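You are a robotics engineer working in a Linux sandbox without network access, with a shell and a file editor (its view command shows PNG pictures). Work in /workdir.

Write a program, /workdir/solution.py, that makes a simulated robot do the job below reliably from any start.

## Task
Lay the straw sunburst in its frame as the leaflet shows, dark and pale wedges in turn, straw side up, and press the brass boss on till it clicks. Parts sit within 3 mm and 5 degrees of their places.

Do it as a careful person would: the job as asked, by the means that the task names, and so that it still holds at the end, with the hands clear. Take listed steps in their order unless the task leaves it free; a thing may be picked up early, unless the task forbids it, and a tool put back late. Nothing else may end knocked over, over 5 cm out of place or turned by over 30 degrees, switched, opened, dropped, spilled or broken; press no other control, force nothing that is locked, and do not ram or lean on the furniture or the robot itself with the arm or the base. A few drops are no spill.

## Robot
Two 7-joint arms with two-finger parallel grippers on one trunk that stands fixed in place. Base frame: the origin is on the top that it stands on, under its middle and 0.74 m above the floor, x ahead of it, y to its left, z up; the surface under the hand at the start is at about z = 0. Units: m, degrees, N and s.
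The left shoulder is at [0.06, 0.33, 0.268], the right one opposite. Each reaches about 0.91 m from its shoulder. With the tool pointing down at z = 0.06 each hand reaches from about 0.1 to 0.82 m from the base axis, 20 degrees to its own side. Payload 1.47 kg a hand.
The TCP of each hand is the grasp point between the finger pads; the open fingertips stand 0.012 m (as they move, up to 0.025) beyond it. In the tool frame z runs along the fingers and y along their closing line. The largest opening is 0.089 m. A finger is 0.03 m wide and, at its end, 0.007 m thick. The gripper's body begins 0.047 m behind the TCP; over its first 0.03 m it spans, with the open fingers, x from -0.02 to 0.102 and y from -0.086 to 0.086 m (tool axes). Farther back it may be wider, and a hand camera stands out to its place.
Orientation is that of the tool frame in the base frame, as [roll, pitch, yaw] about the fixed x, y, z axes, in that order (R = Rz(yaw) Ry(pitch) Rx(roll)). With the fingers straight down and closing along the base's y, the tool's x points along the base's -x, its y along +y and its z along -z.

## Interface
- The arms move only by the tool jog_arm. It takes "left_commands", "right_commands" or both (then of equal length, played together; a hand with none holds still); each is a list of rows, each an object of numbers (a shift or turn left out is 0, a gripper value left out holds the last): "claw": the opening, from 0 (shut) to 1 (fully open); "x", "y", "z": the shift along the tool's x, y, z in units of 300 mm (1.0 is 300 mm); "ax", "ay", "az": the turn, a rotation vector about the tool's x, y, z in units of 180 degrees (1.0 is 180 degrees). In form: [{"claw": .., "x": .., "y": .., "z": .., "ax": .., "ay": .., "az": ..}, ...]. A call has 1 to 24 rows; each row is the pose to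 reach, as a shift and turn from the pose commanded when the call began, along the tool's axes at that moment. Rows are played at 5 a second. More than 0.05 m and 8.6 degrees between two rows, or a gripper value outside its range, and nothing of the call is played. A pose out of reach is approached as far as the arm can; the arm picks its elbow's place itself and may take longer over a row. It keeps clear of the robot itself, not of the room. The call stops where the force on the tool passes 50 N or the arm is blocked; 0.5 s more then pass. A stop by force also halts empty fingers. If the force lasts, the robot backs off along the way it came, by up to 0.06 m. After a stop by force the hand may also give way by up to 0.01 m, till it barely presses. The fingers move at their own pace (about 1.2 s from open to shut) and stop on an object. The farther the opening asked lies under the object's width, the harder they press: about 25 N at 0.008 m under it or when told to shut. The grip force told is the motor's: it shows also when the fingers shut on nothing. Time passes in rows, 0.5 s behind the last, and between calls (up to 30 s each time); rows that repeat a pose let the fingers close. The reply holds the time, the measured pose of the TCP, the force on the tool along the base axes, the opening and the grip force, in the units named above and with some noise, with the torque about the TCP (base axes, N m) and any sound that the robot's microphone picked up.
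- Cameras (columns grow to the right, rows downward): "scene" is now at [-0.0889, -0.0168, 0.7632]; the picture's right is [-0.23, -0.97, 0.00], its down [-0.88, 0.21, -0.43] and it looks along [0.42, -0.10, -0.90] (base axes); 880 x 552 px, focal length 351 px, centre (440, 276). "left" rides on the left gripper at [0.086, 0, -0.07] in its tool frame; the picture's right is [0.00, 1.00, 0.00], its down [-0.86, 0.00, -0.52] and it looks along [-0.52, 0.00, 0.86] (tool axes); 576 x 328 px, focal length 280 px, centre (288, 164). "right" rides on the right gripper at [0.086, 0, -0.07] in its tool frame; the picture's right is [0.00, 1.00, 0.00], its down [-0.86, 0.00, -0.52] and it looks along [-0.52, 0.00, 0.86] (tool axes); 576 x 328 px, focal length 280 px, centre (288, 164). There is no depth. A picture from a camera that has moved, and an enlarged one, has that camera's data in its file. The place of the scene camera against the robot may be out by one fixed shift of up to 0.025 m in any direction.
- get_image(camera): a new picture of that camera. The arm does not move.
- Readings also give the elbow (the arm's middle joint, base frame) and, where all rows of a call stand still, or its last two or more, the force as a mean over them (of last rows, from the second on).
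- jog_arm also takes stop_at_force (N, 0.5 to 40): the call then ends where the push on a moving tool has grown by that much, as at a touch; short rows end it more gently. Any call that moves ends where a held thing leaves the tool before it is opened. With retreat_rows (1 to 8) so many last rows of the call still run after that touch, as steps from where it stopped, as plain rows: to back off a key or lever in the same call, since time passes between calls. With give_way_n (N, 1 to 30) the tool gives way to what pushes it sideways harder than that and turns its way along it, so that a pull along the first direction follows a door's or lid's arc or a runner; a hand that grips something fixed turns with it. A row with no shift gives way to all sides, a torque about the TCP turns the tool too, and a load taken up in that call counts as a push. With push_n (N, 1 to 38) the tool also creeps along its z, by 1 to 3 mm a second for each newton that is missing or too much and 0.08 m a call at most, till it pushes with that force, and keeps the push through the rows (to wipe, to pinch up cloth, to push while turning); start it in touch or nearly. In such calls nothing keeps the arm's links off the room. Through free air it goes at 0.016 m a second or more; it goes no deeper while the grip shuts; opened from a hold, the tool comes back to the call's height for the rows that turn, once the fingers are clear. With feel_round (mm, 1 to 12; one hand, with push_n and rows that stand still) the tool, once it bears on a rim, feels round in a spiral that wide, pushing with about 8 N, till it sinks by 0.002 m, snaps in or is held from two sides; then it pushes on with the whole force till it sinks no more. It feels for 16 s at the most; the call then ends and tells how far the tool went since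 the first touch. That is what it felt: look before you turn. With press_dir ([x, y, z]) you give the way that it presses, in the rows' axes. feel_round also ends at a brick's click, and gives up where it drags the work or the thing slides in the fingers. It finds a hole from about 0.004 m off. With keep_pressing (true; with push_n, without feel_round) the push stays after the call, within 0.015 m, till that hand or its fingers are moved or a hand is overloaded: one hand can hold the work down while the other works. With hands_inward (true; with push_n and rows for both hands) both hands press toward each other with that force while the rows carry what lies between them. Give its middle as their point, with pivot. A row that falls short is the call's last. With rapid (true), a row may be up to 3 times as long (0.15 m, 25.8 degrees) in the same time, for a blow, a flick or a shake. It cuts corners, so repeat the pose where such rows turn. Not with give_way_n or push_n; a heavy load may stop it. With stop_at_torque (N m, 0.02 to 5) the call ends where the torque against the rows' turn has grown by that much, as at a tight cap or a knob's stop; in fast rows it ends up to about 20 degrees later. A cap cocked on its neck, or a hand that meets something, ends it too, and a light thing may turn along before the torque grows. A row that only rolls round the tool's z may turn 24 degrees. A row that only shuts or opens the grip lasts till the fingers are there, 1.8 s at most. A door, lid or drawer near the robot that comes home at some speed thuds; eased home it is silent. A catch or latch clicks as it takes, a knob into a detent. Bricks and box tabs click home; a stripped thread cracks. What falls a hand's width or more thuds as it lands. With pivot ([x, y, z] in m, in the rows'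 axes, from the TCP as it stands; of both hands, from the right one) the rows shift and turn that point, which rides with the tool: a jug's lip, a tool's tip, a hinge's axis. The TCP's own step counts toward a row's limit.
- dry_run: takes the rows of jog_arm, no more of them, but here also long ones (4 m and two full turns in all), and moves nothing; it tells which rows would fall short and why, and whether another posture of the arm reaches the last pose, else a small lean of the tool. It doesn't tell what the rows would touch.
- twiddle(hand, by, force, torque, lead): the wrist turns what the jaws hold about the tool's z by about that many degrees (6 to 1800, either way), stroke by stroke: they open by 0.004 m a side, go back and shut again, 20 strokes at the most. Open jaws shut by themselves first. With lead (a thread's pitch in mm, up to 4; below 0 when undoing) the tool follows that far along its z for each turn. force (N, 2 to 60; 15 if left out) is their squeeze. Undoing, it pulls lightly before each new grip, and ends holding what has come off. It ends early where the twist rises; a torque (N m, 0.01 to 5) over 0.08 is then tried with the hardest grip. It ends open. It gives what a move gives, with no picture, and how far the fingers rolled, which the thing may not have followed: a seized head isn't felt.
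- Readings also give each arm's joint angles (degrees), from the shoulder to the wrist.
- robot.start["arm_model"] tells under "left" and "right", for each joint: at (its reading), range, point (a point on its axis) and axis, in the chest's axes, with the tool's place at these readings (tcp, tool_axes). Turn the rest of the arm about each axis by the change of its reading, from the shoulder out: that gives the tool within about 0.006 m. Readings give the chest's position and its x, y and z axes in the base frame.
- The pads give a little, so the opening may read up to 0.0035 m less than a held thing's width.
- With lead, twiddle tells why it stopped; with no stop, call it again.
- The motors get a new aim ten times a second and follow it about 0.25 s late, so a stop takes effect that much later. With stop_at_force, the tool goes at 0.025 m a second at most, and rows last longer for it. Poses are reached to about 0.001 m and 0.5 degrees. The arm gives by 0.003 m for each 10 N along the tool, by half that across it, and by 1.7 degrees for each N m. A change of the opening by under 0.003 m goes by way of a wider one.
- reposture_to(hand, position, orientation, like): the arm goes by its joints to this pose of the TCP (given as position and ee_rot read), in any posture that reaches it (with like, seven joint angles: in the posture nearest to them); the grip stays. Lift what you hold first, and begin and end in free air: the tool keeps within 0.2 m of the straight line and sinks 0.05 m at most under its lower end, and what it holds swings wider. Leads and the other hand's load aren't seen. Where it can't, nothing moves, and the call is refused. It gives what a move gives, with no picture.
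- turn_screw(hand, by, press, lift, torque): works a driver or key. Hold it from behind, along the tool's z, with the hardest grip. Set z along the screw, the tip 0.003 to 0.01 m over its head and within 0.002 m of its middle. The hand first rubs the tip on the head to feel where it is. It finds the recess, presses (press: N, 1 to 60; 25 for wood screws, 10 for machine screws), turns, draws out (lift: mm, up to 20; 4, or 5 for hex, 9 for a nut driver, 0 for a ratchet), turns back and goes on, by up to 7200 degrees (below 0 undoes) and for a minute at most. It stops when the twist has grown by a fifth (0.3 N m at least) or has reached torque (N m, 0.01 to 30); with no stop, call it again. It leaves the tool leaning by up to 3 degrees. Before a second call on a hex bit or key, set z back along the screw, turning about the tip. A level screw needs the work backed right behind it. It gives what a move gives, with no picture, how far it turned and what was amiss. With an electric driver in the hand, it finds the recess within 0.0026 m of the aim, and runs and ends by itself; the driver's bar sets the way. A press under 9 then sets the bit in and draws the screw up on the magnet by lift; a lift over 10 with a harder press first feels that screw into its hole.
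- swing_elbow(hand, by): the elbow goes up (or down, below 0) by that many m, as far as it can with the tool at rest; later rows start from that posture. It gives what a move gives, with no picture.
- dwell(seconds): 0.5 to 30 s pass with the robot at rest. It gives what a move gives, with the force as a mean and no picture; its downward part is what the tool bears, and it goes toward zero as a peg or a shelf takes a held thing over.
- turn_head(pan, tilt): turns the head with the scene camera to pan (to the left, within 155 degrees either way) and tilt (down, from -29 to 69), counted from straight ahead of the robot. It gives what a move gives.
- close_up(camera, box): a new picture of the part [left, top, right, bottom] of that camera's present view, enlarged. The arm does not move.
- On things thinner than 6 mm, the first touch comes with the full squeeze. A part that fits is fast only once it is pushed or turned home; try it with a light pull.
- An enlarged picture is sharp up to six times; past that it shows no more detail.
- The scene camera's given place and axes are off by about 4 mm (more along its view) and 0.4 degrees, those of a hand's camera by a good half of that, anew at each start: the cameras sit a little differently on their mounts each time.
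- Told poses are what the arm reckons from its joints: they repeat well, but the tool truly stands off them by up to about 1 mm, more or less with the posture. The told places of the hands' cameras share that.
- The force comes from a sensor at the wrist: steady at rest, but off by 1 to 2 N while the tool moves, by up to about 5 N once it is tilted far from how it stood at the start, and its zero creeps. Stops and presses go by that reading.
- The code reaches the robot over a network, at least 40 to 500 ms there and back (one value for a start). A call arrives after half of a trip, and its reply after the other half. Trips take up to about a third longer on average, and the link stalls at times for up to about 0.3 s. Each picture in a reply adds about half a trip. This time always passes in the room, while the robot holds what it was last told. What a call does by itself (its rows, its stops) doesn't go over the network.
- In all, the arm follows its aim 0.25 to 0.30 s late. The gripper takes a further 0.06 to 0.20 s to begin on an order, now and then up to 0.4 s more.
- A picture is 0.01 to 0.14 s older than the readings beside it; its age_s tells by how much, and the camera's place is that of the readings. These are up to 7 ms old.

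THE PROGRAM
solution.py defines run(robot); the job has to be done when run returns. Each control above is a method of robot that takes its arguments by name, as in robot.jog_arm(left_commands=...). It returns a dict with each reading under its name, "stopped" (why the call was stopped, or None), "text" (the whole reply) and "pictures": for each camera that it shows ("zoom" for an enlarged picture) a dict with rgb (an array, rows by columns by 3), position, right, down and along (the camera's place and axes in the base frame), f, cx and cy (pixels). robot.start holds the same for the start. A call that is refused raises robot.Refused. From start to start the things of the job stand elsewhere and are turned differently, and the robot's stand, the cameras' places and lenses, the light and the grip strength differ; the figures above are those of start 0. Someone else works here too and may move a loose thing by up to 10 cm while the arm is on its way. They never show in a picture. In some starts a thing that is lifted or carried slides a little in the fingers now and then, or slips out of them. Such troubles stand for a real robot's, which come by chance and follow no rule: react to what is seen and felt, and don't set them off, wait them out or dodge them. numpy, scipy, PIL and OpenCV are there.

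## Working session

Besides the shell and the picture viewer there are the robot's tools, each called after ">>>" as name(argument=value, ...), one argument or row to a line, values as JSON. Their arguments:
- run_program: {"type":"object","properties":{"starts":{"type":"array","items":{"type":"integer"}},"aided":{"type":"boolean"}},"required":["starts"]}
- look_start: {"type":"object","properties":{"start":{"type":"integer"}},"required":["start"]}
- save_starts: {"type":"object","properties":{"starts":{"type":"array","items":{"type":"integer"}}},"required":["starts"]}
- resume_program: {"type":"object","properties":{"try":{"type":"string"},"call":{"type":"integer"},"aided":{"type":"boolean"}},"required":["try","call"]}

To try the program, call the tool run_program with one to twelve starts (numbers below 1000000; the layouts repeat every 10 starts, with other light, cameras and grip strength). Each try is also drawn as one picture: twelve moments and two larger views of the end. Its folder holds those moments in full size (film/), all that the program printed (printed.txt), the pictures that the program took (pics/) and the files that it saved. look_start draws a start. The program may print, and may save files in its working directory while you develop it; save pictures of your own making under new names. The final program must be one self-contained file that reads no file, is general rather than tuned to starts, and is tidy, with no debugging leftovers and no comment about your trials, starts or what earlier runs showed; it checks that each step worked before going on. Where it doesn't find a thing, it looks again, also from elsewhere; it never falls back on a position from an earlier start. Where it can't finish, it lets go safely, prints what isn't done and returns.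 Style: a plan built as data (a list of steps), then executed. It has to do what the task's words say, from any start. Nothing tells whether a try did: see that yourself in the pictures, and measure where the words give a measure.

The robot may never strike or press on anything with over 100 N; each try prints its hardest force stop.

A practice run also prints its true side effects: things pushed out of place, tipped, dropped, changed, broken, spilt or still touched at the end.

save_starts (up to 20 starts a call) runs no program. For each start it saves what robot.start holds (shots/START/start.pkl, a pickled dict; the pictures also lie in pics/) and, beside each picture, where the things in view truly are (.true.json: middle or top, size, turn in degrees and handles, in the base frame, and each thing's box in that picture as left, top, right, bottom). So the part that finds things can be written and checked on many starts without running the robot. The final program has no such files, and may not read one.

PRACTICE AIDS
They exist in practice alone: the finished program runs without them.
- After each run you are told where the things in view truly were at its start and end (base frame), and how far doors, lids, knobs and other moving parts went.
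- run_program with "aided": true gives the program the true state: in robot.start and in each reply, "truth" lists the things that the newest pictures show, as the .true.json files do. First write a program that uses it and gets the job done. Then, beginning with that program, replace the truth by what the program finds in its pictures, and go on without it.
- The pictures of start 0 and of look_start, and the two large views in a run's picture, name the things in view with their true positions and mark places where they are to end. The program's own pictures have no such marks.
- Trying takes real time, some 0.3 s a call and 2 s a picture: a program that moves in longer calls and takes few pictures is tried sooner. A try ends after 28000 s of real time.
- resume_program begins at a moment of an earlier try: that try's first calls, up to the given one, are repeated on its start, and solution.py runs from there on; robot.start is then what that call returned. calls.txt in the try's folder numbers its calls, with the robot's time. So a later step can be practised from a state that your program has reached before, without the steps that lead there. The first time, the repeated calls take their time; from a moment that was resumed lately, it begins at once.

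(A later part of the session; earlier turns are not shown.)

```bash
cd /workdir && cat src/f_grip.py; sed -n 1,330p src/g_job.py
```

```text
# ---------------------------------------------------------------------------------------------
# Grips
# ---------------------------------------------------------------------------------------------

PAD_HALF = 0.015


@dataclass(eq=False)
class Grip:
    """A way to take a part. A rough grip, slanted or leaning, only serves to move it to a better place.

    `tool` is the tool's pose in the axes of the part as it lies and `span` the part's width across
    the fingers then; `held` is the part's pose in the tool's axes once the fingers have squared it.
    """
    tool: np.ndarray
    span: float
    held: np.ndarray
    cost: float
    rough: bool


def tool_on(shape, centre, heading, lean, height):
    """The pose of the tool whose fingertips straddle a part at some point, and the width there."""
    stance = pose(*centre, 0.0, heading)
    outline = carried(inverse(stance), stacked(dotted(shape.outline, 0.0005), 0.0))
    across = outline[np.abs(outline[:, 0]) <= PAD_HALF, 1]
    span, height = np.ptp(across), height + PAD_HALF * abs(np.sin(np.radians(lean)))
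    stance = stance @ pose(y=(across.max() + across.min()) / 2, z=height)
    return stance @ motion([0, 0, 0, 0, lean, 0]) @ pose(z=tip_length(min(span, FULL_OPENING))) @ DOWN, span


@cache
def grips_for(shape, rough):
    """The square or the rough grips on a part, best first.

    A wedge tapers, so the pads pinch it with their edges: `along` is how far from its centre of mass.
    """
    if shape is BOSS:
        stances = [((0.0, 0.0), heading, heading, 0.0) for heading in range(0, 360, 15)]
    else:
        stances = [((along - PAD_HALF, np.mean(shape.sides_at(along))), end + slant, end,
                    abs(along) / 0.008 + abs(slant) / 15 + end / 120)
                   for along in np.arange(-0.024, min(shape.outline[1:3, 0].min() - 0.003, 0.021), 0.004)
                   for end in (0, 180) for slant in (range(-60, 61, 15) if rough else [0])]
    height = max(0.0017, 0.4 * shape.finger_height) if rough else shape.finger_height
    grips = []
    for centre, heading, squared, cost in stances:
        for lean in (0, 8, -8, 15, -15) if rough else [0]:
            tool, span = tool_on(shape, centre, heading, lean, height)
            held = inverse(tool_on(shape, centre, squared, lean, height)[0])
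            if span < FULL_OPENING - 0.010:
                grips.append(Grip(tool, span, held, cost + abs(lean) / 8, rough))
    return sorted(grips, key=lambda grip: grip.cost)


def finger_room(tool, opening, scene):
    """How far the fingers stay off those solids of a scene that stand higher than their tips."""
    points = carried(tool, finger_points(opening))
    lowest = points[:, 2].min()
    near = [(solid, place) for solid, place in scene
            if apart(place, tool) < 0.25 and carried(place, solid.corners)[:, 2].max() > lowest]
    return room_for(points, near) if near else np.inf


def opening_for(tool, span, scene):
    """The opening with which the fingers best go down round a part, and the least room they then have."""
    choices = []
    for margin in (0.006, 0.004, 0.0025):
        opening = min(span + 2 * margin, FULL_OPENING)
        choices.append((opening, min(margin, finger_room(tool, opening, scene))))
        if choices[-1][1] >= margin:
            break
    return max(choices, key=lambda choice: choice[1])


def part_points(shape, place):
    """Points round the foot and the top of a part."""
    return carried(place, stacked(dotted(shape.outline, 0.01), 0.0, shape.height))


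# ---------------------------------------------------------------------------------------------
# The job
# ---------------------------------------------------------------------------------------------

HUB = "hub"                 # the boss's place, as a cell's number is a wedge's
LOOK_RISE = 0.07            # a part is looked at from this far above its grip
CARRY_HEIGHT = 0.042        # of a carried part's underside: just over the hub's pin
RELEASE = 0.005             # the fingers open by this much to let go
PARK_BEARING = 80.0
HEAD_VIEWS = ((0, 64), (-15, 58), (15, 58), (-30, 64), (30, 64))
SEARCH_PLACES = [pose(x, y) for y in (-0.62, -0.42, -0.14, 0.14, 0.38) for x in (0.20, 0.50)]
SPARE_PLACES = [pose(x, y) for x in np.arange(0.18, 0.55, 0.02) for y in np.arange(-0.62, 0.39, 0.02)]


def levelled(place):
    return pose(*place[:3, 3], yaw_of(place))


@dataclass
class Hold:
    """A part in a hand: its pose in the tool's axes, and the opening when that was last measured."""
    arm: Arm
    shape: object
    held: np.ndarray
    opening: float

    @property
    def place(self):
        return self.arm.tool @ self.held

    @property
    def points(self):
        return np.vstack([hand_points(self.opening), part_points(self.shape, self.held)])

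    def tool_for(self, place):
        return place @ inverse(self.held)


@dataclass
class Choice:
    """How a part is to be taken."""
    arm: Arm
    grip: Grip
    tool: np.ndarray
    opening: float
    cost: float


class Job:
    """What is known of the table, and the steps that work on it."""

    def __init__(self, robot):
        self.robot = robot
        self.arms = [Arm(robot, "right"), Arm(robot, "left")]
        self.frame = self.leaflet = self.hold = None
        self.loose = []     # sightings of the parts that aren't in their places yet
        self.laid = {}      # by cell, each laid wedge's pose in the frame's axes

    # -- What stands where

    def obstacles(self):
        """The tall things that the hands have to keep off."""
        scene = POLE + [(ARM_FOOT, arm.base) for arm in self.arms]
        if self.leaflet is not None:
            scene += [(LEAFLET, self.leaflet), (WALL, pose(*self.leaflet[:2, 3]))]
        return scene

    def wedges(self, but=None):
        """The laid wedges, in the frame's axes."""
        return [(shape_for(cell).solid, place) for cell, place in self.laid.items() if cell != but]

    def panel(self, but=None):
        """The frame with the wedges laid so far, in the frame's axes."""
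        return whole(FRAME_SOLIDS) + self.wedges(but)

    def low_things(self, frame, but=None):
        return moved(self.panel(), frame) + [(part.shape.solid, part.place) for part in self.loose if part is not but]

    def over_frame(self, point, margin=0.0):
        x, y, _ = carried(inverse(self.frame), point)
        return abs(x) < HALF_X + RIM_WIDTH + margin and abs(y) < HALF_Y + RIM_WIDTH + margin

    def seat_for(self, cell, arm, held, frame):
        """The pose that a part is to have. The boss is round, so it is turned to suit the arm."""
        if cell == HUB:
            return pose(*frame[:2, 3], frame[2, 3] + HUB_TOP, arm.bearing(frame) - yaw_of(inverse(held)))
        return frame @ seat_of(cell)

    # -- Getting about

    def travel(self, arm, goal, opening=None):
        """Take a hand, with what it may hold, to a pose."""
        points = self.hold.points if self.hold else hand_points(max(arm.opening, opening or 0.0))
        way = arm.route(goal, points, self.obstacles())
        if way is None:
            raise Trouble(f"the {arm.side} hand has no clear way")
        arm.move(way, opening, pace=0.03 if self.hold else 0.045)

    def straighten(self, arm, bearing=0.0):
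        """Bring an arm to its plain posture."""
        if not arm.parked:
            try:
                self.travel(arm, arm.base @ arm.REST)
            except Trouble:
                arm.move([at_height(arm.tool, arm.REST[2, 3])])
        arm.rest(bearing)

    def park(self, but=None):
        """Swing the arms out to their sides."""
        for arm in reversed(self.arms):
            if arm is not but and not arm.parked:
                self.straighten(arm, -arm.sign * PARK_BEARING)

    def use(self, arm):
        self.park(but=arm)
        if arm.parked or arm.askew:
            self.straighten(arm)

    def arms_for(self, place):
        """Both arms, the better one for a place first. The right one is nearer the frame."""
        return sorted(self.arms, key=lambda arm: apart(arm.base, place) - 0.12 * arm.sign)

    # -- Looking

    def overviews(self):
        """Pictures of the whole table from one position of the head after another."""
        self.park()
        for pan, tilt in HEAD_VIEWS:
            self.robot.turn_head(pan=pan, tilt=tilt)
            yield Picture(self.robot.get_image(camera="scene")["pictures"]["scene"])

    def look_at(self, place, height=0.20, twists=(0, 90, -90, 45, -45, 135, -135)):
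        """A hand camera's picture of a place from some height."""
        arm = self.arms_for(place)[0]
        self.use(arm)
        distance, bearing = np.clip(apart(arm.base, place), 0.28, 0.68), arm.bearing(place)
        for back in (0.0, 0.05, 0.10, 0.15):
            for twist in twists:
                view = arm.base @ pose(yaw=bearing) @ hand_at(distance - back, 0, height, twist)
                if room_for(carried(view, hand_points(FULL_OPENING)), self.obstacles()) > 0.025:
                    self.travel(arm, view, FULL_OPENING)
                    return arm.look()
        raise Trouble("a place can't be looked at")

    def note(self, picture):
        """Bring the list of loose parts up to date with a picture; returns the parts in it."""
        def levels_at(point):
            return (0.0, FLOOR, RIB_TOP, RIM_TOP) if self.over_frame(point) else (0.0,)

        leaflet = [(LEAFLET, self.leaflet)]
        fixed = leaflet + moved(self.wedges(), self.frame)
        found = (find_parts(picture, SHAPES, fixed, levels_at)
                 + find_parts(picture, [BOSS], leaflet + whole(FRAME_SOLIDS, self.frame), levels_at))
        found = [new for new in found if new.doubt < 0.0035]
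        kept = [old for old in self.loose if not is_gone(picture, old, fixed)
                and not any(new.overlaps(old) and new.doubt < max(old.doubt, 0.0012) for new in found)]
        self.loose = kept + [new for new in found if not any(new.overlaps(old) for old in kept)]
        dev_stock(self, picture, found)  # DEV
        return found

    def find(self, shape):
        """A loose part of some shape. If none is known, the table is searched for one."""
        def pictures():
            doubtful = sorted((part for part in self.loose if part.doubt > 0.0012), key=lambda part: -part.doubt)
            self.register(next(overviews := self.overviews()))
            for place in SEARCH_PLACES + [part.place for part in doubtful]:
                with suppress(Trouble):
                    yield self.look_at(place)

        search = pictures()
        while not (parts := [part for part in self.loose if part.shape is shape]):
            picture = next(search, None)
            if picture is None:
                raise Trouble("it isn't to be seen")
            self.note(picture)
        return min(parts, key=lambda part: part.doubt - self.over_frame(part.place[:3, 3]))

    def register(self, picture):
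        """Take the scene camera's shift out of its picture, by the frame; tells whether that worked."""
        fit = fit_pose([picture], self.panel(), self.scene_frame, spread=(0.01, 0.01, 0.01, 1e-3, 1e-3, 1.0))
        picture.camera = self.frame @ inverse(fit.place) @ picture.camera
        self.note(picture)

    def inspect(self, arm, part):
        """Measure a part from close by, wherever near its old place it is now."""
        picture = arm.look()
        found = [new.place for new in self.note(picture)
                 if new.shape is part.shape and apart(new.place, part.place) < 0.15]
        fits = []
        for guess in found + [part.place]:
            lifted = guess[2, 3] > 0.002
            spread = (0.01, 0.01, 0.004, 5.0, 5.0, 10.0) if lifted else LEVEL
            fit = fit_pose([picture], whole([part.shape.solid]), guess, moved(self.panel(), arm.frame), spread)
            dev('fit', fit.support, fit.count, mm(step_between(guess, fit.place)))  # DEV
            if fit.support > 0.7 and fit.count > 25:
                fits.append(fit)
        if not fits:
            if part in self.loose:
                self.loose.remove(part)
            raise Trouble("it isn't where it was")
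        best = min(fits, key=lambda fit: apart(fit.place, part.place) - 0.1 * fit.support)
        seen = Sighting(part.shape, best.place, 0.0005)
        self.loose = [other for other in self.loose if not other.overlaps(seen)] + [seen]
        return seen

    def frame_in(self, picture, arm, rest=(), but=None):
        """The frame's pose as one picture of a hand camera shows it."""
        fit = fit_pose([picture], self.panel(but), arm.frame, rest, (0.002, 0.002, 0.001, 0.05, 0.05, 0.5), (4, 3, 2))
        dev('frame', fit.support, fit.count, mm(step_between(arm.frame, fit.place)))  # DEV
        return fit.place if fit.support > 0.45 and fit.count > 60 and apart(fit.place, arm.frame) < 0.003 else arm.frame

    def measure_hold(self):
        """Measure how the part lies in the fingers; returns the frame's pose in the same picture."""
        hold, arm = self.hold, self.hold.arm
        self.check_hold()
        picture, panel = arm.look(), moved(self.panel(), arm.frame)
        guess, body = hold.place, whole([hold.shape.solid])
        if hold.shape is BOSS:
            spread = (0.003, 0.001, 0.003, 0.2, 1.0, 1e-3)
        else:
            spread = (0.003, 0.001, 0.0015, 0.2, 1.5, 3.0)
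            guess = guess @ pose(x=(hold.opening - arm.opening) / hold.shape.taper)
        fit = fit_pose([picture], body, guess, panel, spread)
        if fit.support < 0.8:
            slides = [motion([x, 0, z, 0, pitch, 0]) for x in (0, 0.003, -0.003, 0.007, -0.007)
                      for z, pitch in ((0, 0), (-0.003, 0), (0.003, 0), (0, 6), (0, -6))]
            other = max((fit_pose([picture], body, guess @ slide, panel, spread) for slide in slides),
                        key=lambda fit: fit.support)
            fit = other if other.support > fit.support + 0.08 else fit
        dev('held', fit.support, fit.count, mm(step_between(hold.place, fit.place)), 'tilt', tilt_of(fit.place), 'op', arm.opening * 1e3)  # DEV
        if fit.support < 0.55:
            raise Trouble("it can't be made out in the fingers")
        hold.held, hold.opening = inverse(arm.tool) @ fit.place, arm.opening
        return self.frame_in(picture, arm, [(hold.shape.solid, fit.place)])

    # -- Taking a part

    def choices(self, arm, part, cell, rough):
        """The grips that an arm may have room and reach for, best first."""
        obstacles, around = self.obstacles(), self.low_things(arm.frame, but=part)
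        panel, choices = moved(self.panel(), arm.frame), []
        for grip in grips_for(part.shape, rough):
            tool = levelled(part.place) @ grip.tool
            ends = [tool] if rough else [tool, self.seat_for(cell, arm, grip.held, arm.frame) @ grip.tool]
            if not all(arm.may_reach(end) for end in ends):
                continue
            hand = room_for(carried(tool, hand_points(grip.span + 0.012)), obstacles)
            if hand < 0.006:
                continue
            opening, room = opening_for(tool, grip.span, around)
            seat_room = np.inf if rough else finger_room(ends[1], grip.span + RELEASE, panel)
            if room < 0.0012 or seat_room < 0.0003:
                continue
            wants = [(0.004 - room) / 0.001, (0.002 - seat_room) / 0.001, (0.02 - hand) / 0.005,
                     (0.215 - apart(tool @ pose(z=-0.27), arm.base)) / 0.008]
            wants += [(abs(arm.twist(end)) - 140) / 15 for end in ends]
            choices.append(Choice(arm, grip, tool, opening, grip.cost + np.maximum(wants, 0).sum()))
        return sorted(choices, key=lambda choice: choice.cost)

    def trip(self, choice, part, cell):
        """The whole way of a hand that takes a part and, with a square grip, lays it; or None."""
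        arm, hand = choice.arm, hand_points(choice.opening)
        way = arm.route(raised(choice.tool, LOOK_RISE), hand, self.obstacles())
        lifted = raised(choice.tool, CARRY_HEIGHT)
        onward = []
        if not choice.grip.rough:
            seat = self.seat_for(cell, arm, choice.grip.held, arm.frame)
            points = np.vstack([hand, part_points(part.shape, choice.grip.held)])
            onward = arm.route(at_height(seat, CARRY_HEIGHT) @ choice.grip.tool, points, self.obstacles(), lifted)
            onward = onward and onward + [seat @ choice.grip.tool]
        return None if way is None or onward is None else way + [choice.tool, lifted] + onward

    def choose(self, part, cell, avoid):
        """The best way to take a part that a dry run bears out."""
        for rough in (False, True):
            for arm in self.arms_for(part.place):
                choices = sorted(self.choices(arm, part, cell, rough), key=lambda c: c.cost + 2 * avoid.count(c.grip))
                dev('choices', arm.side, rough, len(choices))  # DEV
                for fresh in (False, True) if choices else ():
                    self.straighten(arm) if fresh else self.use(arm)
                    for choice in choices[:16 if rough else 24]:
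                        trip = self.trip(choice, part, cell)
                        if trip and arm.can_follow(trip, choice.opening):
                            dev('chosen', choice.cost, 'grip', mm(step_between(DOWN, choice.grip.tool)), 'open', (choice.opening - choice.grip.span) * 1e3, 'twist', arm.twist(choice.tool))  # DEV
                            return choice
                        dev('no', trip is not None, choice.cost)  # DEV
        raise Trouble("no hand can get at it")

    def take(self, shape, cell, avoid):
        """Pick up a part of some shape; returns the grip."""
        part = self.find(shape)
        dev('part', shape.name, mm(step_between(np.eye(4), part.place)), part.doubt * 1e3)  # DEV
        choice = self.choose(part, cell, avoid)
        for _ in range(5):
            arm = choice.arm
            self.travel(arm, raised(choice.tool, LOOK_RISE), choice.opening)
            part = self.inspect(arm, part)
            choice = self.choose(part, cell, avoid)
            away = step_between(arm.tool, raised(choice.tool, LOOK_RISE))
            if choice.arm is arm and np.linalg.norm(away[:3]) < 0.025 and np.linalg.norm(away[3:]) < 20:
                break
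        else:
            raise Trouble("it doesn't keep its place")
        grip = choice.grip
        avoid.append(grip)
        arm.move([raised(choice.tool, 0.027)], choice.opening, pace=0.02)
        if abs(arm.opening - choice.opening) > 0.0015:
            arm.set_opening(choice.opening)
        arm.settle(raised(choice.tool, 0.025))
        if arm.feel_down(choice.tool, pace=0.003, force=4.0) > 0.0025:
            raise Trouble("the fingers met something on the way down")
        self.loose.remove(part)
        held = grip.held if grip.rough else inverse(arm.tool) @ part.place
        arm.set_opening(0.0)
        self.hold = Hold(arm, shape, held, arm.opening)
        dev('gripped', grip.span * 1e3, arm.opening * 1e3, mm(step_between(choice.tool, arm.tool)), arm.read('joint angles'))  # DEV
        if not grip.rough:
            # The pads have drawn the part to the middle between them.
            self.hold.held = pose(y=(grip.held - held)[1, 3]) @ held
            if abs(arm.opening - grip.span) > 0.004:
                raise Trouble("the fingers didn't get it squarely")
        arm.move([raised(arm.tool, max(CARRY_HEIGHT - part.place[2, 3], 0.015))], pace=0.012)
        self.check_hold()
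        return grip

    def holds_on(self):
        return self.hold.arm.opening > max(0.004, self.hold.opening - 0.012)
```

```bash
cd /workdir && sed -n 331,600p src/g_job.py; cat devtail.py; cat build.sh; cat dev.py
```

```text
    def check_hold(self):
        if not self.holds_on():
            raise Trouble("it has left the fingers")

    # -- Putting a part down

    def release(self):
        """Let go and rise clear; returns where the part was left."""
        hold, arm = self.hold, self.hold.arm
        place, self.hold = hold.place, None
        arm.set_opening(min(max(arm.opening, hold.opening) + RELEASE, FULL_OPENING))
        arm.move([raised(arm.tool, 0.024)], pace=0.006)
        arm.move([raised(arm.tool, 0.035)], FULL_OPENING if self.over_frame(place[:3, 3]) else None, pace=0.012)
        return place

    def set_aside(self):
        """Put the held part down on a free patch of the table, where a square grip is easy."""
        hold, arm = self.hold, self.hold.arm
        points = np.vstack([finger_points(hold.opening + 0.02)[::6], part_points(hold.shape, hold.held)])
        things, obstacles, spots = self.low_things(arm.frame), self.obstacles(), []
        for spot in SPARE_PLACES:
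            if 0.27 < apart(spot, arm.base) < 0.7 and not self.over_frame(spot[:3, 3], 0.03):
                for twist in (0, 60, -60):
                    place = pose(*spot[:2, 3], 0, arm.bearing(spot) + twist - yaw_of(inverse(hold.held)))
                    spots.append(hold.tool_for(place))
        spots = np.array(spots)

        def clouds(local):
            return local @ spots[:, :3, :3].transpose(0, 2, 1) + spots[:, None, :3, 3]

        room = np.minimum(room_for(clouds(points) * (1, 1, 0) + (0, 0, 0.004), things),
                          room_for(clouds(hold.points), obstacles) - 0.01)
        merit = np.minimum(room, 0.035) - 0.04 * np.linalg.norm(spots[:, :2, 3] - arm.tool[:2, 3], axis=1)
        tool = spots[merit.argmax()]
        dev('aside', mm(step_between(np.eye(4), tool @ hold.held)), room[merit.argmax()] * 1e3)  # DEV
        self.travel(arm, raised(tool, CARRY_HEIGHT))
        self.put_down()

    def put_down(self):
        """Lower the held part where it is till it bears, and let go."""
        hold, arm = self.hold, self.hold.arm
        floor = raised(arm.tool, -hold.place[2, 3] - 0.004)
        left = arm.feel_down(floor, pace=0.002)
        dev('put down', left * 1e3 - 4)  # DEV
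        place = self.release()
        self.loose.append(Sighting(hold.shape, at_height(levelled(place), 0.0), 0.003))

    def recover(self):
        """After trouble: set a held part aside, or see where it fell, and get the hands clear."""
        hold = self.hold
        if hold:
            hold.arm.set_opening(0.0)
            if self.holds_on():
                try:
                    hold.arm.move([raised(hold.arm.tool, max(CARRY_HEIGHT - hold.place[2, 3], 0.0))], pace=0.01)
                    self.set_aside()
                except Trouble:
                    if self.hold and self.holds_on():
                        self.put_down()
        fallen, self.hold = self.hold, None
        place = fallen and fallen.place
        for arm in self.arms:
            if arm.tool[2, 3] < 0.09:
                arm.move([at_height(arm.tool, 0.10)], pace=0.015)
        if fallen:
            dev('fallen', mm(step_between(np.eye(4), place)))  # DEV
            self.note(self.look_at(place, 0.13))

    def retry(self, name, attempt, times=8):
        """Repeat an attempt till it tells that it is done."""
        for _ in range(times):
            try:
                if attempt():
                    return
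            except Trouble as trouble:
                print(f"{name}: {trouble}.")
                self.recover()
        raise Trouble("all attempts failed")

    def bring(self, shape, cell, avoid):
        """Bring a part over its place; tells whether it is there, or has only been moved nearer."""
        grip = self.take(shape, cell, avoid)
        if grip.rough:
            self.set_aside()
            return False
        arm = self.hold.arm
        self.travel(arm, self.hold.tool_for(at_height(self.seat_for(cell, arm, grip.held, arm.frame), CARRY_HEIGHT)))
        return True

    def line_up(self, cell, frame, height, outward=0.0):
        """The tool's pose that holds the part at some height over its seat."""
        hold = self.hold
        seat = self.seat_for(cell, hold.arm, hold.held, frame) @ pose(x=outward)
        return hold.tool_for(raised(seat, height))

    def seat_wedge(self, cell):
        """Lower the held wedge past the hub and the rim into its cell."""
        hold, arm = self.hold, self.hold.arm
        over_hub, over_rim = HUB_TOP - FLOOR + 0.004, RIM_TOP - FLOOR + 0.004
        for nudge in (-0.0003, -0.0010, 0.0003):
            frame = self.measure_hold()
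            seated = self.line_up(cell, frame, 0.0)
            if tilt_of(seated) > 6 or finger_room(seated, hold.opening + 0.003, moved(self.panel(), frame)) < -0.0005:
                raise Trouble("it has slid too far in the fingers")
            arm.settle(self.line_up(cell, frame, over_hub, 0.0012))
            left = arm.feel_down(self.line_up(cell, frame, over_rim, 0.0012), pace=0.002)
            if left < 0.002:
                for _ in range(3):
                    frame = self.measure_hold()
                    target = self.line_up(cell, frame, over_rim, nudge)
                    step = step_between(arm.tool, target)
                    arm.settle(target)
                    if np.linalg.norm(step[:2]) < 0.0025 and np.linalg.norm(step[3:]) < 1.5:
                        break
                left = arm.feel_down(self.line_up(cell, frame, -0.003, nudge)) - 0.003
            else:
                left += over_rim
            dev('down', left * 1e3, mm(step_between(self.line_up(cell, frame, 0, nudge), arm.tool)), arm.read('joint angles'))  # DEV
            if left < 0.002:
                return
            arm.move([self.line_up(cell, frame, over_hub + 0.004, 0.0006)], pace=0.005)
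        raise Trouble("it doesn't go down into its cell")

    def check_wedge(self, cell, pictures, arm):
        """Tell whether a wedge lies in its cell; if it doesn't, it counts as loose again."""
        shape, body = shape_for(cell), whole([shape_for(cell).solid])
        self.laid.pop(cell, None)
        frame = self.frame_in(pictures[0], arm, moved(body, arm.frame @ seat_of(cell)))
        seat, panel = frame @ seat_of(cell), moved(self.panel(), frame)
        fit = fit_pose(pictures, body, seat, panel, (0.003, 0.003, 1e-6, 1e-3, 1e-3, 3.0), (5, 3, 2))
        x, y, _, _, _, turn = step_between(seat, fit.place)
        dev('seated', cell, fit.support, fit.count, mm(step_between(seat, fit.place)))  # DEV
        if fit.support > 0.65 and fit.count > 20 and abs(x + 0.0003) < 0.002 and abs(y) < 0.0014 and abs(turn) < 1.5:
            self.laid[cell] = inverse(frame) @ fit.place
            return True
        self.loose.append(Sighting(shape, fit.place, 0.002))
        return False

    # -- The plan's steps

    def survey(self):
        """Find the frame and the leaflet."""
        for picture in self.overviews():
            self.scene_frame = find_frame(picture, lift=0.03)
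            if self.scene_frame is not None:
                self.frame = at_height(self.scene_frame, 0.0)
                picture.camera = raised(picture.camera, -self.scene_frame[2, 3])
                self.leaflet = find_leaflet(picture)
                if self.leaflet is not None:
                    self.leaflet = at_height(self.leaflet, 0.0)
                    return
        raise Trouble("the frame or the leaflet isn't to be seen")

    def sight_in(self, index):
        """Look at the frame from all round with one hand, which also tells how its camera truly sits."""
        arm = self.arms[index]
        self.use(arm)
        for extra in (0.0, 0.03, 0.06):
            pictures, frame = [], None
            for twist, aside, height in ((-135, 0, 0.15), (-45, 0.03, 0.10), (45, -0.03, 0.10), (135, 0, 0.10)):
                centre = pose(*(self.frame if frame is None else frame)[:2, 3], 0, arm.bearing(self.frame) + twist)
                self.travel(arm, centre @ hand_at(0.03, aside, height + extra, 0), FULL_OPENING)
                pictures.append(arm.look())
                frame = find_frame(pictures[-1]) if frame is None else frame
            if frame is not None:
                fit, mount = calibrate(pictures, whole(FRAME_SOLIDS), frame, np.eye(4))
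                dev('calibrated', arm.side, fit.support, fit.count, mm(step_between(np.eye(4), fit.place)), mm(step_between(np.eye(4), mount)))  # DEV
                if fit.support > 0.6:
                    arm.frame, arm.mount = fit.place, mount
                    self.leaflet = fit.place @ inverse(self.frame) @ self.leaflet
                    self.frame = fit.place
                    return
        raise Trouble(f"the {arm.side} hand's camera can't make out the frame")

    def take_stock(self):
        self.register(next(self.overviews()))

    def lay(self, cell):
        shape, avoid = shape_for(cell), []

        def attempt():
            if not self.bring(shape, cell, avoid):
                return False
            arm = self.hold.arm
            self.seat_wedge(cell)
            self.release()
            if not self.check_wedge(cell, [arm.look()], arm):
                raise Trouble("it doesn't lie in its cell")
            return True

        dev('=====', cell)  # DEV
        self.retry(f"The wedge for cell {cell}", attempt)

    def set_boss(self):
        """Put the boss on the hub's pin."""
        avoid, over_pin = [], PIN_TOP - HUB_TOP + 0.003

        def attempt():
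            if not self.bring(BOSS, HUB, avoid):
                return False
            hold, arm = self.hold, self.hold.arm
            for _ in range(3):
                for _ in range(2):
                    frame = self.measure_hold()
                    arm.settle(self.line_up(HUB, frame, over_pin))
                left = arm.feel_down(self.line_up(HUB, frame, 0.0))
                dev('boss down', left * 1e3)  # DEV
                if left > 0.003:
                    arm.play([arm.tool] * 10, push_n=8, feel_round=2)
                    dev('felt', arm.reading['stopped'], mm(step_between(self.line_up(HUB, frame, 0.0), arm.tool)))  # DEV
                frame = self.measure_hold()
                dev('boss at', mm(step_between(frame, hold.place)))  # DEV
                if hold.place[2, 3] - frame[2, 3] < HUB_TOP + 0.004 and apart(hold.place, frame) < 0.003:
                    self.release()
                    return True
                arm.move([raised(arm.tool, 0.006)], pace=0.003)
            raise Trouble("it doesn't go onto the pin")

        dev('===== boss')  # DEV
        self.retry("The boss", attempt)

    def press_boss(self):
        """Press on the boss with shut fingers till it clicks."""
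        arm = self.arms_for(self.frame)[0]
        self.use(arm)
        home = hand_at(*arm.frame[:2, 3], HUB_TOP + BOSS_HEIGHT + tip_length(0.0), arm.bearing(arm.frame))
        self.travel(arm, raised(home, 0.04))
        arm.set_opening(0.0)
        arm.move([raised(home, 0.011)], pace=0.01)
        left = arm.feel_down(raised(home, -0.002)) - 0.002
        for force in (20, 30, 38):
            arm.play([arm.tool] * 10, push_n=force)
            dev('press', force, left * 1e3, mm(step_between(home, arm.tool)), [a.heard for a in self.arms])  # DEV
            if any("snap" in each.heard or "click" in each.heard for each in self.arms):
                break
        arm.move([raised(home, 0.04)], pace=0.01)

    def clear_hands(self):
        self.recover()
        self.park()


# The leaflet's steps 2 to 5: the dark wedges first, then the pale ones between them.
LEAFLET_STEPS = ((1, 15, 13, 11), (7, 9, 3, 5), (2, 0, 14, 12), (4, 6, 8, 10))

PLAN = [("find the frame and the leaflet", Job.survey),
        ("sight in the left hand", Job.sight_in, 1),
        ("sight in the right hand", Job.sight_in, 0),
        ("find the parts", Job.take_stock),
        *[(f"lay the {'dark' if cell % 2 else 'pale'} wedge of cell {cell}", Job.lay, cell)
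          for cells in LEAFLET_STEPS for cell in cells],
        ("put the boss on", Job.set_boss),
        ("press the boss till it clicks", Job.press_boss),
        ("clear the hands", Job.clear_hands)]


def run(robot):
    robot = Spy(robot)  # DEV
    job = Job(robot)
    for index, (_, step, *arguments) in enumerate(PLAN):
        try:
            step(job, *arguments)
        except Trouble as trouble:
            with suppress(Trouble):
                job.clear_hands()
            print(f"Stopped: {trouble}. Not done: {'; '.join(name for name, *_ in PLAN[index:])}.")
            return
    print("The sunburst is laid and the boss has clicked home.")


np.set_printoptions(precision=2,suppress=True,linewidth=200)
def mm(step): return np.r_[step[:3]*1e3,step[3:]]
CLOCK=[0,0,'']
def dev(*a): print(f'[{CLOCK[0]:.0f}s #{CLOCK[1]} {CLOCK[2]}]',*[round(float(x),2) if isinstance(x,(float,np.floating)) else x for x in a])
def dev_stock(job,picture,found):
    dev('stock',len(job.loose),'found',' '.join(f"{s.shape.name.split()[-1]}({s.place[0,3]*1e3:.0f},{s.place[1,3]*1e3:.0f},{s.place[2,3]*1e3:.0f},{yaw_of(s.place):.0f};{s.doubt*1e3:.1f})" for s in found))
class Spy:
    STD=('clock','left_','right_','chest','head pan','right joints','left joints','taken')
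    def __init__(s,r): s.r=r; s.start=r.start; s.Refused=r.Refused
    def __getattr__(s,n):
        f=getattr(s.r,n)
        def g(**k):
            CLOCK[1]+=1
            o=f(**k); CLOCK[0]=o.get('clock',CLOCK[0])
            if n=='dry_run':
                if 'every row' not in o['text']: dev('  dry:',o['text'][:130].replace('\n',' '))
            elif n not in ('close_up','get_image'):
                for l in o['text'].split('\n'):
                    if not l.startswith(s.STD) and 'changed by as much' not in l and 'the force' not in l[:60]: dev('  >>',n,l[:200])
            return o
        return g
#!/bin/bash
# build.sh dev | final
cd /workdir
if [ "$1" = final ]; then cat src/*.py | grep -v '# DEV' > solution.py; else cat src/*.py devtail.py > solution.py; fi
python -m py_compile solution.py && python -m pyflakes solution.py 2>/dev/null | head
import glob,json,pickle,time,sys
src=''.join(open(f).read() for f in sorted(glob.glob('/workdir/src/*.py')))
exec(compile(src,'solution','exec'))
np.set_printoptions(precision=2,suppress=True,linewidth=170)
CAM_IN_TOOL=np.eye(4); CAM_IN_TOOL[:3,:3]=Rotation.from_matrix(np.array([[0,1,0],[-.855,0,-.5186],[-.5186,0,.855]]).T).as_matrix(); CAM_IN_TOOL[:3,3]=[.0854,0,-.07]
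def raw(path):
    c=json.load(open(path[:-4]+'.json')); c['rgb']=cv2.imread(path)[:,:,::-1].copy(); return c
def pic(path,mount=np.eye(4),opening=0.0887):
    c=raw(path); p=Picture(c,mount)
    if 'scene' in path or opening is None: return p
    return Picture(c,mount,p.told@inverse(CAM_IN_TOOL),opening)
def draw(p,scene=(),matches=(),k=2,img=None):
    im=cv2.resize(p.rgb[:,:,::-1].astype(np.uint8),None,fx=k,fy=k,interpolation=cv2.INTER_CUBIC) if img is None else img
    for s,T in list(scene):
        for a,b in p.project(carried(T,s.edges)):
            cv2.line(im,tuple(np.round((a*k-.5)*16).astype(int).tolist()),tuple(np.round((b*k-.5)*16).astype(int).tolist()),(255,0,255),1,cv2.LINE_AA,4)
    for m in matches:
        for q,e in zip(m.pixels,m.errors()):
            cv2.circle(im,tuple((q*k).astype(int).tolist()),1,(0,255,0) if abs(e)<1 else (0,0,255),-1)
    return im
def sheet(ims,n,path='/workdir/tmp/a.png'):
    ims=list(ims)
    while len(ims)%n: ims.append(ims[0]*0)
    cv2.imwrite(path,np.vstack([np.hstack(ims[i:i+n]) for i in range(0,len(ims),n)]))
def mm(step): return np.r_[step[:3]*1e3,step[3:]]
```

```bash
cd /workdir && ls runs runs/012_start0 runs/012_start0/pics; cut -c1-220 runs/012_start0/printed.txt | head -150
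```

```text
runs:
002_start1
003_start0
004_start0
005_start0
006_start0
007_start0
008_start0
009_start0
010_start1
011_start1
012_start0

runs/012_start0:
calls.txt
film
film.png
pics
printed.txt
solution.py

runs/012_start0/pics:
000_left.json
000_left.png
000_right.json
000_right.png
000_scene.json
000_scene.png
011_scene.json
011_scene.png
016_left.json
016_left.png
019_left.json
019_left.png
021_left.json
021_left.png
024_left.json
024_left.png
031_right.json
031_right.png
034_right.json
034_right.png
037_right.json
037_right.png
039_right.json
039_right.png
046_scene.json
046_scene.png
063_left.json
063_left.png
082_left.json
082_left.png
105_left.json
105_left.png
[46s #18 ] calibrated left 0.81 3827 [ 300.73 -139.46    0.     -0.     -0.     -0.11] [ 0.47  0.32  4.76 -0.04  0.01  0.02]
[76s #29 ] calibrated right 0.89 4178 [ 300.53 -140.31   -0.      0.      0.     -0.14] [-0.32  0.84 -0.24 -0.   -0.   -0.05]
[89s #34 ] stock 15 found 1(524,174,0,-153;2.3) 3(451,399,0,-177;2.6) 2(485,-598,0,72;2.9) 1(420,-460,0,-161;2.4) 3(455,-297,0,-101;2.4) 6(392,66,0,-180;2.3) 7(400,277,0,178;2.3) 7(420,163,0,-95;2.1) 1(316,-363,0,-115;2.
[89s #34 ] ===== 1
[89s #34 ] part dark wedge 1 [  60.5  -164.5     0.      0.      0.    140.25] 1.41
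[89s #34 ] choices right False 0
[89s #34 ] choices left False 18
[93s #36 ]   dry: left hand would fall short: row 5, 6, 7, 8, 9 (row 5: the arm would meet the robot's body; short by 0.133 m and 0.0 degrees; anoth
[93s #36 ] no True 0.24
[93s #37 ]   dry: left hand would fall short: row 5, 6, 7, 8, 9 (row 5: the arm would meet the robot's body; short by 0.133 m and 0.0 degrees; anoth
[93s #37 ] no True 0.5
[93s #38 ]   dry: left hand would fall short: row 5, 6, 7, 8, 9 (row 5: the arm would meet the robot's body; short by 0.132 m and 0.0 degrees; anoth
[93s #38 ] no True 1.0
[93s #39 ]   dry: left hand would fall short: row 5, 6, 7, 8, 9 (row 5: the arm would meet the robot's body; short by 0.134 m and 0.0 degrees; anoth
[93s #39 ] no True 1.38
[93s #40 ]   dry: left hand would fall short: row 5, 6, 7, 8, 9 (row 5: the arm would meet the robot's body; short by 0.13 m and 0.0 degrees; anothe
[93s #40 ] no True 1.5
[93s #41 ]   dry: left hand would fall short: row 5, 6, 7, 8, 9 (row 5: the arm would meet the robot's body; short by 0.126 m and 0.0 degrees; anoth
[93s #41 ] no True 2.0
[93s #42 ]   dry: left hand would fall short: row 5, 6, 7, 8, 9 (row 5: the arm would meet the robot's body; short by 0.135 m and 0.0 degrees; anoth
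[93s #42 ] no True 2.54
[93s #43 ]   dry: left hand would fall short: row 1, 2, 3, 4, 5, 6 (row 1: the arm would meet the other arm; short by 0.012 m and 1.0 degrees; anoth
[93s #43 ] no True 2.63
[93s #44 ]   dry: left hand would fall short: row 5, 6, 7, 8, 9 (row 5: the arm would meet the robot's body; short by 0.126 m and 0.0 degrees; anoth
[93s #44 ] no True 2.69
[93s #45 ]   dry: left hand would fall short: row 1, 4, 5, 6 (row 1: the arm would meet the other arm; short by 0.006 m and 0.0 degrees; another pos
[93s #45 ] no True 2.99
[93s #46 ]   dry: left hand would fall short: row 1, 2, 3, 4 (row 1: the arm would meet the other arm; short by 0.017 m and 1.0 degrees; another pos
[93s #46 ] no True 3.13
[93s #47 ] chosen 3.32 grip [  -7.      1.86  -29.05   -0.     -0.   -180.  ] open 12.0 twist -49.45
[103s #49 ] stock 15 found 1(61,-164,0,140;0.9)
[103s #49 ] fit 0.96 25 [ 0.22 -0.14 -0.    0.    0.   -0.05]
[103s #49 ] fit 0.96 24 [ 0.24 -0.11 -0.    0.    0.    0.21]
The wedge for cell 1: it isn't where it was.
[103s #49 ] part dark wedge 1 [  60.5 -164.5    0.     0.     0.   140.5] 0.94
[103s #49 ] choices right False 0
[103s #49 ] choices left False 18
[110s #52 ]   dry: left hand would fall short: row 5, 6, 7, 8, 9 (row 5: the arm would meet the robot's body; short by 0.133 m and 0.0 degrees; anoth
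[110s #52 ] no True 0.23
[110s #53 ]   dry: left hand would fall short: row 5, 6, 7, 8, 9 (row 5: the arm would meet the robot's body; short by 0.133 m and 0.0 degrees; anoth
[110s #53 ] no True 0.5
[110s #54 ]   dry: left hand would fall short: row 5, 6, 7, 8, 9 (row 5: the arm would meet the robot's body; short by 0.132 m and 0.0 degrees; anoth
[110s #54 ] no True 1.0
[110s #55 ]   dry: left hand would fall short: row 5, 6, 7, 8, 9 (row 5: the arm would meet the robot's body; short by 0.134 m and 0.0 degrees; anoth
[110s #55 ] no True 1.37
[110s #56 ]   dry: left hand would fall short: row 5, 6, 7, 8, 9 (row 5: the arm would meet the robot's body; short by 0.132 m and 0.0 degrees; anoth
[110s #56 ] no True 1.5
[110s #57 ]   dry: left hand would fall short: row 5, 6, 7, 8, 9 (row 5: the arm would meet the robot's body; short by 0.126 m and 0.0 degrees; anoth
[110s #57 ] no True 2.0
[110s #58 ]   dry: left hand would fall short: row 5, 6, 7, 8, 9 (row 5: the arm would meet the robot's body; short by 0.135 m and 0.0 degrees; anoth
[110s #58 ] no True 2.53
[110s #59 ]   dry: left hand would fall short: row 1, 2, 3, 4 (row 1: the arm would meet the other arm; short by 0.011 m and 1.0 degrees; another pos
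[110s #59 ] no True 2.55
[110s #60 ]   dry: left hand would fall short: row 5, 6, 7, 8, 9 (row 5: the arm would meet the robot's body; short by 0.126 m and 0.0 degrees; anoth
[110s #60 ] no True 2.66
[110s #61 ]   dry: left hand would fall short: row 1, 4, 5, 6 (row 1: the arm would meet the other arm; short by 0.005 m and 0.0 degrees; another pos
[110s #61 ] no True 2.94
[110s #62 ]   dry: left hand would fall short: row 1, 2, 3, 4 (row 1: the arm would meet the other arm; short by 0.015 m and 1.0 degrees; another pos
[110s #62 ] no True 3.05
[110s #63 ] chosen 3.22 grip [  -7.      1.86  -29.05   -0.     -0.   -180.  ] open 12.0 twist -49.7
[121s #65 ] stock 15 found 1(61,-164,0,141;0.9)
[121s #65 ] fit 0.92 24 [ 0.66  0.66 -0.    0.    0.   -0.4 ]
[121s #65 ] fit 0.92 24 [ 0.27  0.34 -0.    0.    0.   -0.15]
The wedge for cell 1: it isn't where it was.
[121s #65 ] part dark wedge 1 [  61.   -164.5     0.      0.      0.    140.75] 0.94
[121s #65 ] choices right False 0
[121s #65 ] choices left False 18
[127s #68 ]   dry: left hand would fall short: row 5, 6, 7, 8, 9 (row 5: the arm would meet the robot's body; short by 0.136 m and 0.0 degrees; anoth
[127s #68 ] no True 0.19
[127s #69 ]   dry: left hand would fall short: row 5, 6, 7, 8, 9 (row 5: the arm would meet the robot's body; short by 0.136 m and 0.0 degrees; anoth
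[127s #69 ] no True 0.5
[127s #70 ]   dry: left hand would fall short: row 5, 6, 7, 8, 9 (row 5: the arm would meet the robot's body; short by 0.135 m and 0.0 degrees; anoth
[127s #70 ] no True 1.0
[127s #71 ]   dry: left hand would fall short: row 5, 6, 7, 8, 9 (row 5: the arm would meet the robot's body; short by 0.137 m and 0.0 degrees; anoth
[127s #71 ] no True 1.34
[127s #72 ]   dry: left hand would fall short: row 5, 6, 7, 8, 9 (row 5: the arm would meet the robot's body; short by 0.135 m and 0.0 degrees; anoth
[127s #72 ] no True 1.5
[127s #73 ]   dry: left hand would fall short: row 5, 6, 7, 8, 9 (row 5: the arm would meet the robot's body; short by 0.13 m and 0.0 degrees; anothe
[127s #73 ] no True 2.0
[127s #74 ]   dry: left hand would fall short: row 1, 2, 3, 4 (row 1: the arm would meet the other arm; short by 0.018 m and 1.0 degrees; another pos
[127s #74 ] no True 2.39
[127s #75 ]   dry: left hand would fall short: row 5, 6, 7, 8, 9 (row 5: the arm would meet the robot's body; short by 0.137 m and 0.0 degrees; anoth
[127s #75 ] no True 2.49
[127s #76 ]   dry: left hand would fall short: row 5, 6, 7, 8, 9 (row 5: the arm would meet the robot's body; short by 0.13 m and 0.0 degrees; anothe
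[127s #76 ] no True 2.63
[127s #77 ]   dry: left hand would fall short: row 1, 2, 3, 4 (row 1: the arm would meet the other arm; short by 0.014 m and 1.0 degrees; another pos
[127s #77 ] no True 2.86
[127s #78 ]   dry: left hand would fall short: row 1, 2, 3, 4 (row 1: the arm would meet the other arm; short by 0.021 m and 1.0 degrees; another pos
[127s #78 ] no True 2.89
[127s #79 ]   dry: left hand would fall short: row 1, 4, 5, 6 (row 1: the arm would meet the other arm; short by 0.009 m and 1.0 degrees; another pos
[127s #79 ] no True 3.04
[127s #80 ]   dry: left hand would fall short: row 1, 2, 3, 4, 5 (row 1: the arm would meet the other arm; short by 0.026 m and 2.0 degrees; another 
[127s #80 ] no True 3.31
[127s #81 ]   dry: left hand would fall short: row 1, 2, 3, 4 (row 1: the arm would meet the other arm; short by 0.029 m and 2.0 degrees; another pos
[127s #81 ] no True 3.73
[127s #82 ]   dry: left hand would fall short: row 1, 2, 3, 4 (row 1: the arm would meet the other arm; short by 0.033 m and 2.0 degrees; another pos
[127s #82 ] no True 4.15
[127s #83 ]   dry: left hand would fall short: row 1, 2, 3, 4 (row 1: the arm would meet the other arm; short by 0.037 m and 2.0 degrees; another pos
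[127s #83 ] no True 4.88
[127s #84 ] chosen 4.89 grip [  -3.      1.86  -28.93   -0.     -0.   -180.  ] open 12.0 twist -50.24
[140s #86 ] stock 15 found 1(61,-164,0,140;0.9)
[140s #86 ] fit 0.86 55 [ 0.43 -0.01 -0.   -0.    0.   -0.3 ]
[140s #86 ] fit 0.98 55 [ 0.82  0.29 -0.   -0.    0.   -0.78]
[140s #86 ] choices right False 0
[140s #86 ] choices left False 18
[140s #87 ]   dry: left hand would fall short: row 1, 2, 3, 4, 5, 6, 7, 8, 9, 10, 11, 12, 13, 14 (row 1: the arm would meet the other arm; short by 0
[140s #87 ] no True 0.32
[140s #88 ]   dry: left hand would fall short: row 1, 2, 3, 4, 5, 6, 7, 8, 9, 10, 11, 12, 13, 14 (row 1: the arm would meet the other arm; short by 0
[140s #88 ] no True 0.5
[140s #89 ]   dry: left hand would fall short: row 1, 2, 3, 4, 5, 6, 7, 8, 9, 10, 11, 12, 13, 14 (row 1: the arm would meet the other arm; short by 0
[140s #89 ] no True 1.0
[140s #90 ]   dry: left hand would fall short: row 1, 2, 3, 4, 5, 6, 7, 8, 9, 10, 11, 12, 13, 14 (row 1: the arm would meet the other arm; short by 0
[140s #90 ] no True 1.47
[140s #91 ]   dry: left hand would fall short: row 1, 2, 3, 4, 5, 6, 7, 8, 9, 10, 11, 12, 13, 14 (row 1: the arm would meet the other arm; short by 0
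[140s #91 ] no True 1.5
[140s #92 ]   dry: left hand would fall short: row 1, 2, 3, 4, 5, 6, 7, 8, 9, 10, 11, 12, 13, 14 (row 1: the arm would meet the other arm; short by 0
[140s #92 ] no True 2.0
[140s #93 ]   dry: left hand would fall short: row 1, 2, 3, 4, 5, 6, 7, 8, 9, 10, 11, 12, 13, 14 (row 1: the arm would meet the other arm; short by 0
[140s #93 ] no True 2.63
[140s #94 ]   dry: left hand would fall short: row 1, 2, 3, 4, 5, 6, 7, 8, 9, 10, 11, 12, 13, 14 (row 1: the arm would meet the other arm; short by 0
[140s #94 ] no True 2.67
[140s #95 ]   dry: left hand would fall short: row 1, 2, 3, 4, 5, 6 (row 1: the arm would meet the other arm; short by 0.008 m and 1.0 degrees; anoth
[140s #95 ] no True 2.73
[140s #96 ]   dry: left hand would fall short: row 1, 3, 4, 5, 6 (row 1: the arm would meet the other arm; short by 0.005 m and 1.0 degrees; another 
[140s #96 ] no True 3.01
[140s #97 ]   dry: left hand would fall short: row 1, 2, 3, 4, 5, 6 (row 1: the arm would meet the other arm; short by 0.012 m and 1.0 degrees; anoth
[140s #97 ] no True 3.23
[140s #98 ]   dry: left hand would fall short: row 2, 4 (row 2: the arm would meet the other arm; short by 0.071 m and 1.0 degrees; another posture o
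[140s #98 ] no True 3.43
[140s #99 ]   dry: left hand would fall short: row 1, 2, 3, 4, 5, 6 (row 1: the arm would meet the other arm; short by 0.016 m and 1.0 degrees; anoth
[140s #99 ] no True 3.66
[140s #100 ]   dry: left hand would fall short: row 1, 2, 3, 4, 5, 6 (row 1: the arm would meet the other arm; short by 0.02 m and 1.0 degrees; anothe
[140s #100 ] no True 4.09
[140s #101 ]   dry: left hand would fall short: row 1, 2, 3, 4, 5, 6 (row 1: the arm would meet the other arm; short by 0.024 m and 1.0 degrees; anoth
[140s #101 ] no True 4.53
[140s #102 ]   dry: left hand would fall short: row 1, 2, 3, 4, 5, 6, 7, 8 (row 1: the arm would meet the other arm; short by 0.186 m and 0.0 degrees;
[140s #102 ] no True 5.05
[140s #103 ]   dry: left hand would fall short: row 1, 2, 3, 4, 5, 6 (row 1: the arm would meet the other arm; short by 0.028 m and 1.0 degrees; anoth
[140s #103 ] no True 5.09
[140s #104 ] chosen 5.27 grip [  -3.      1.86  -28.93   -0.     -0.   -180.  ] open 12.0 twist -49.55
[159s #110 ] gripped 33.85 0.0 [ 0.17  0.62 -0.77 -0.2   0.2   0.07] [ 69.9  24.4  19.6 122.9 -14.2  34.5  59.6]
The wedge for cell 1: the fingers didn't get it squarely.
[162s #112 ] fallen [  59.56 -164.64    0.01    0.12   -0.04  139.97]
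Stopped: a place can't be looked at. Not done: lay the dark wedge of cell 1; lay the dark wedge of cell 15; lay the dark wedge of cell 13; lay the dark wedge of cell 11; lay the dark wedge of cell 7; lay the dark wedge o
```

View /workdir/runs/012_start0/film.png

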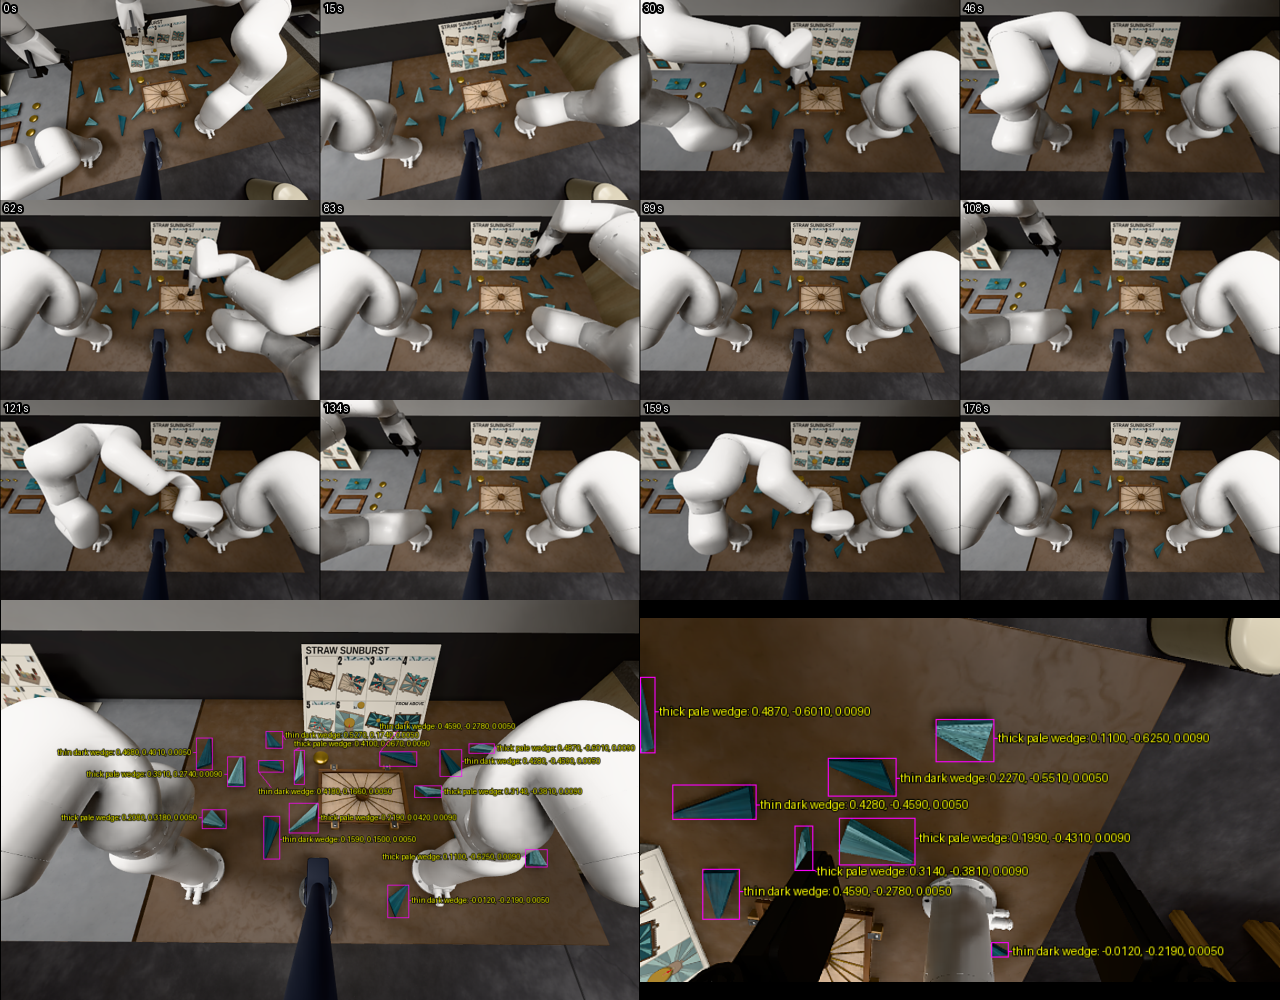

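```bash
cd /workdir && sed -n '80,130p' runs/012_start0/calls.txt | cut -c1-200; ls runs/012_start0/film; python -c "
import cv2,numpy as np
ims=[cv2.imread(f'runs/012_start0/pics/{n}_left.png') for n in ('063','082','105')]
cv2.imwrite('tmp/a.png',np.vstack([np.hstack(ims[:2]),np.hstack([ims[2],ims[2]*0])]))"
```

```text
80 133.1 s dry_run
81 133.5 s dry_run
82 133.9 s dry_run
83 134.3 s dry_run
84 134.7 s dry_run
85 139.8 s jog_arm
86 140.2 s get_image
87 141.0 s dry_run
88 141.5 s dry_run
89 142.0 s dry_run
90 142.4 s dry_run
91 142.8 s dry_run
92 143.2 s dry_run
93 143.7 s dry_run
94 144.2 s dry_run
95 144.6 s dry_run
96 145.1 s dry_run
97 145.5 s dry_run
98 145.9 s dry_run
99 146.3 s dry_run
100 146.7 s dry_run
101 147.1 s dry_run
102 147.4 s dry_run
103 147.8 s dry_run
104 148.2 s dry_run
105 149.8 s jog_arm
106 151.8 s jog_arm
107 152.9 s jog_arm
108 154.1 s jog_arm
109 156.8 s jog_arm
110 158.8 s jog_arm
111 160.1 s jog_arm
112 162.0 s jog_arm
113 166.1 s jog_arm
114 169.4 s reposture_to
115 172.1 s reposture_to
116 173.3 s jog_arm
117 175.9 s reposture_to
00_0s.png
01_15s.png
02_30s.png
03_46s.png
04_62s.png
05_83s.png
06_89s.png
07_108s.png
08_121s.png
09_134s.png
10_159s.png
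11_176s.png
```

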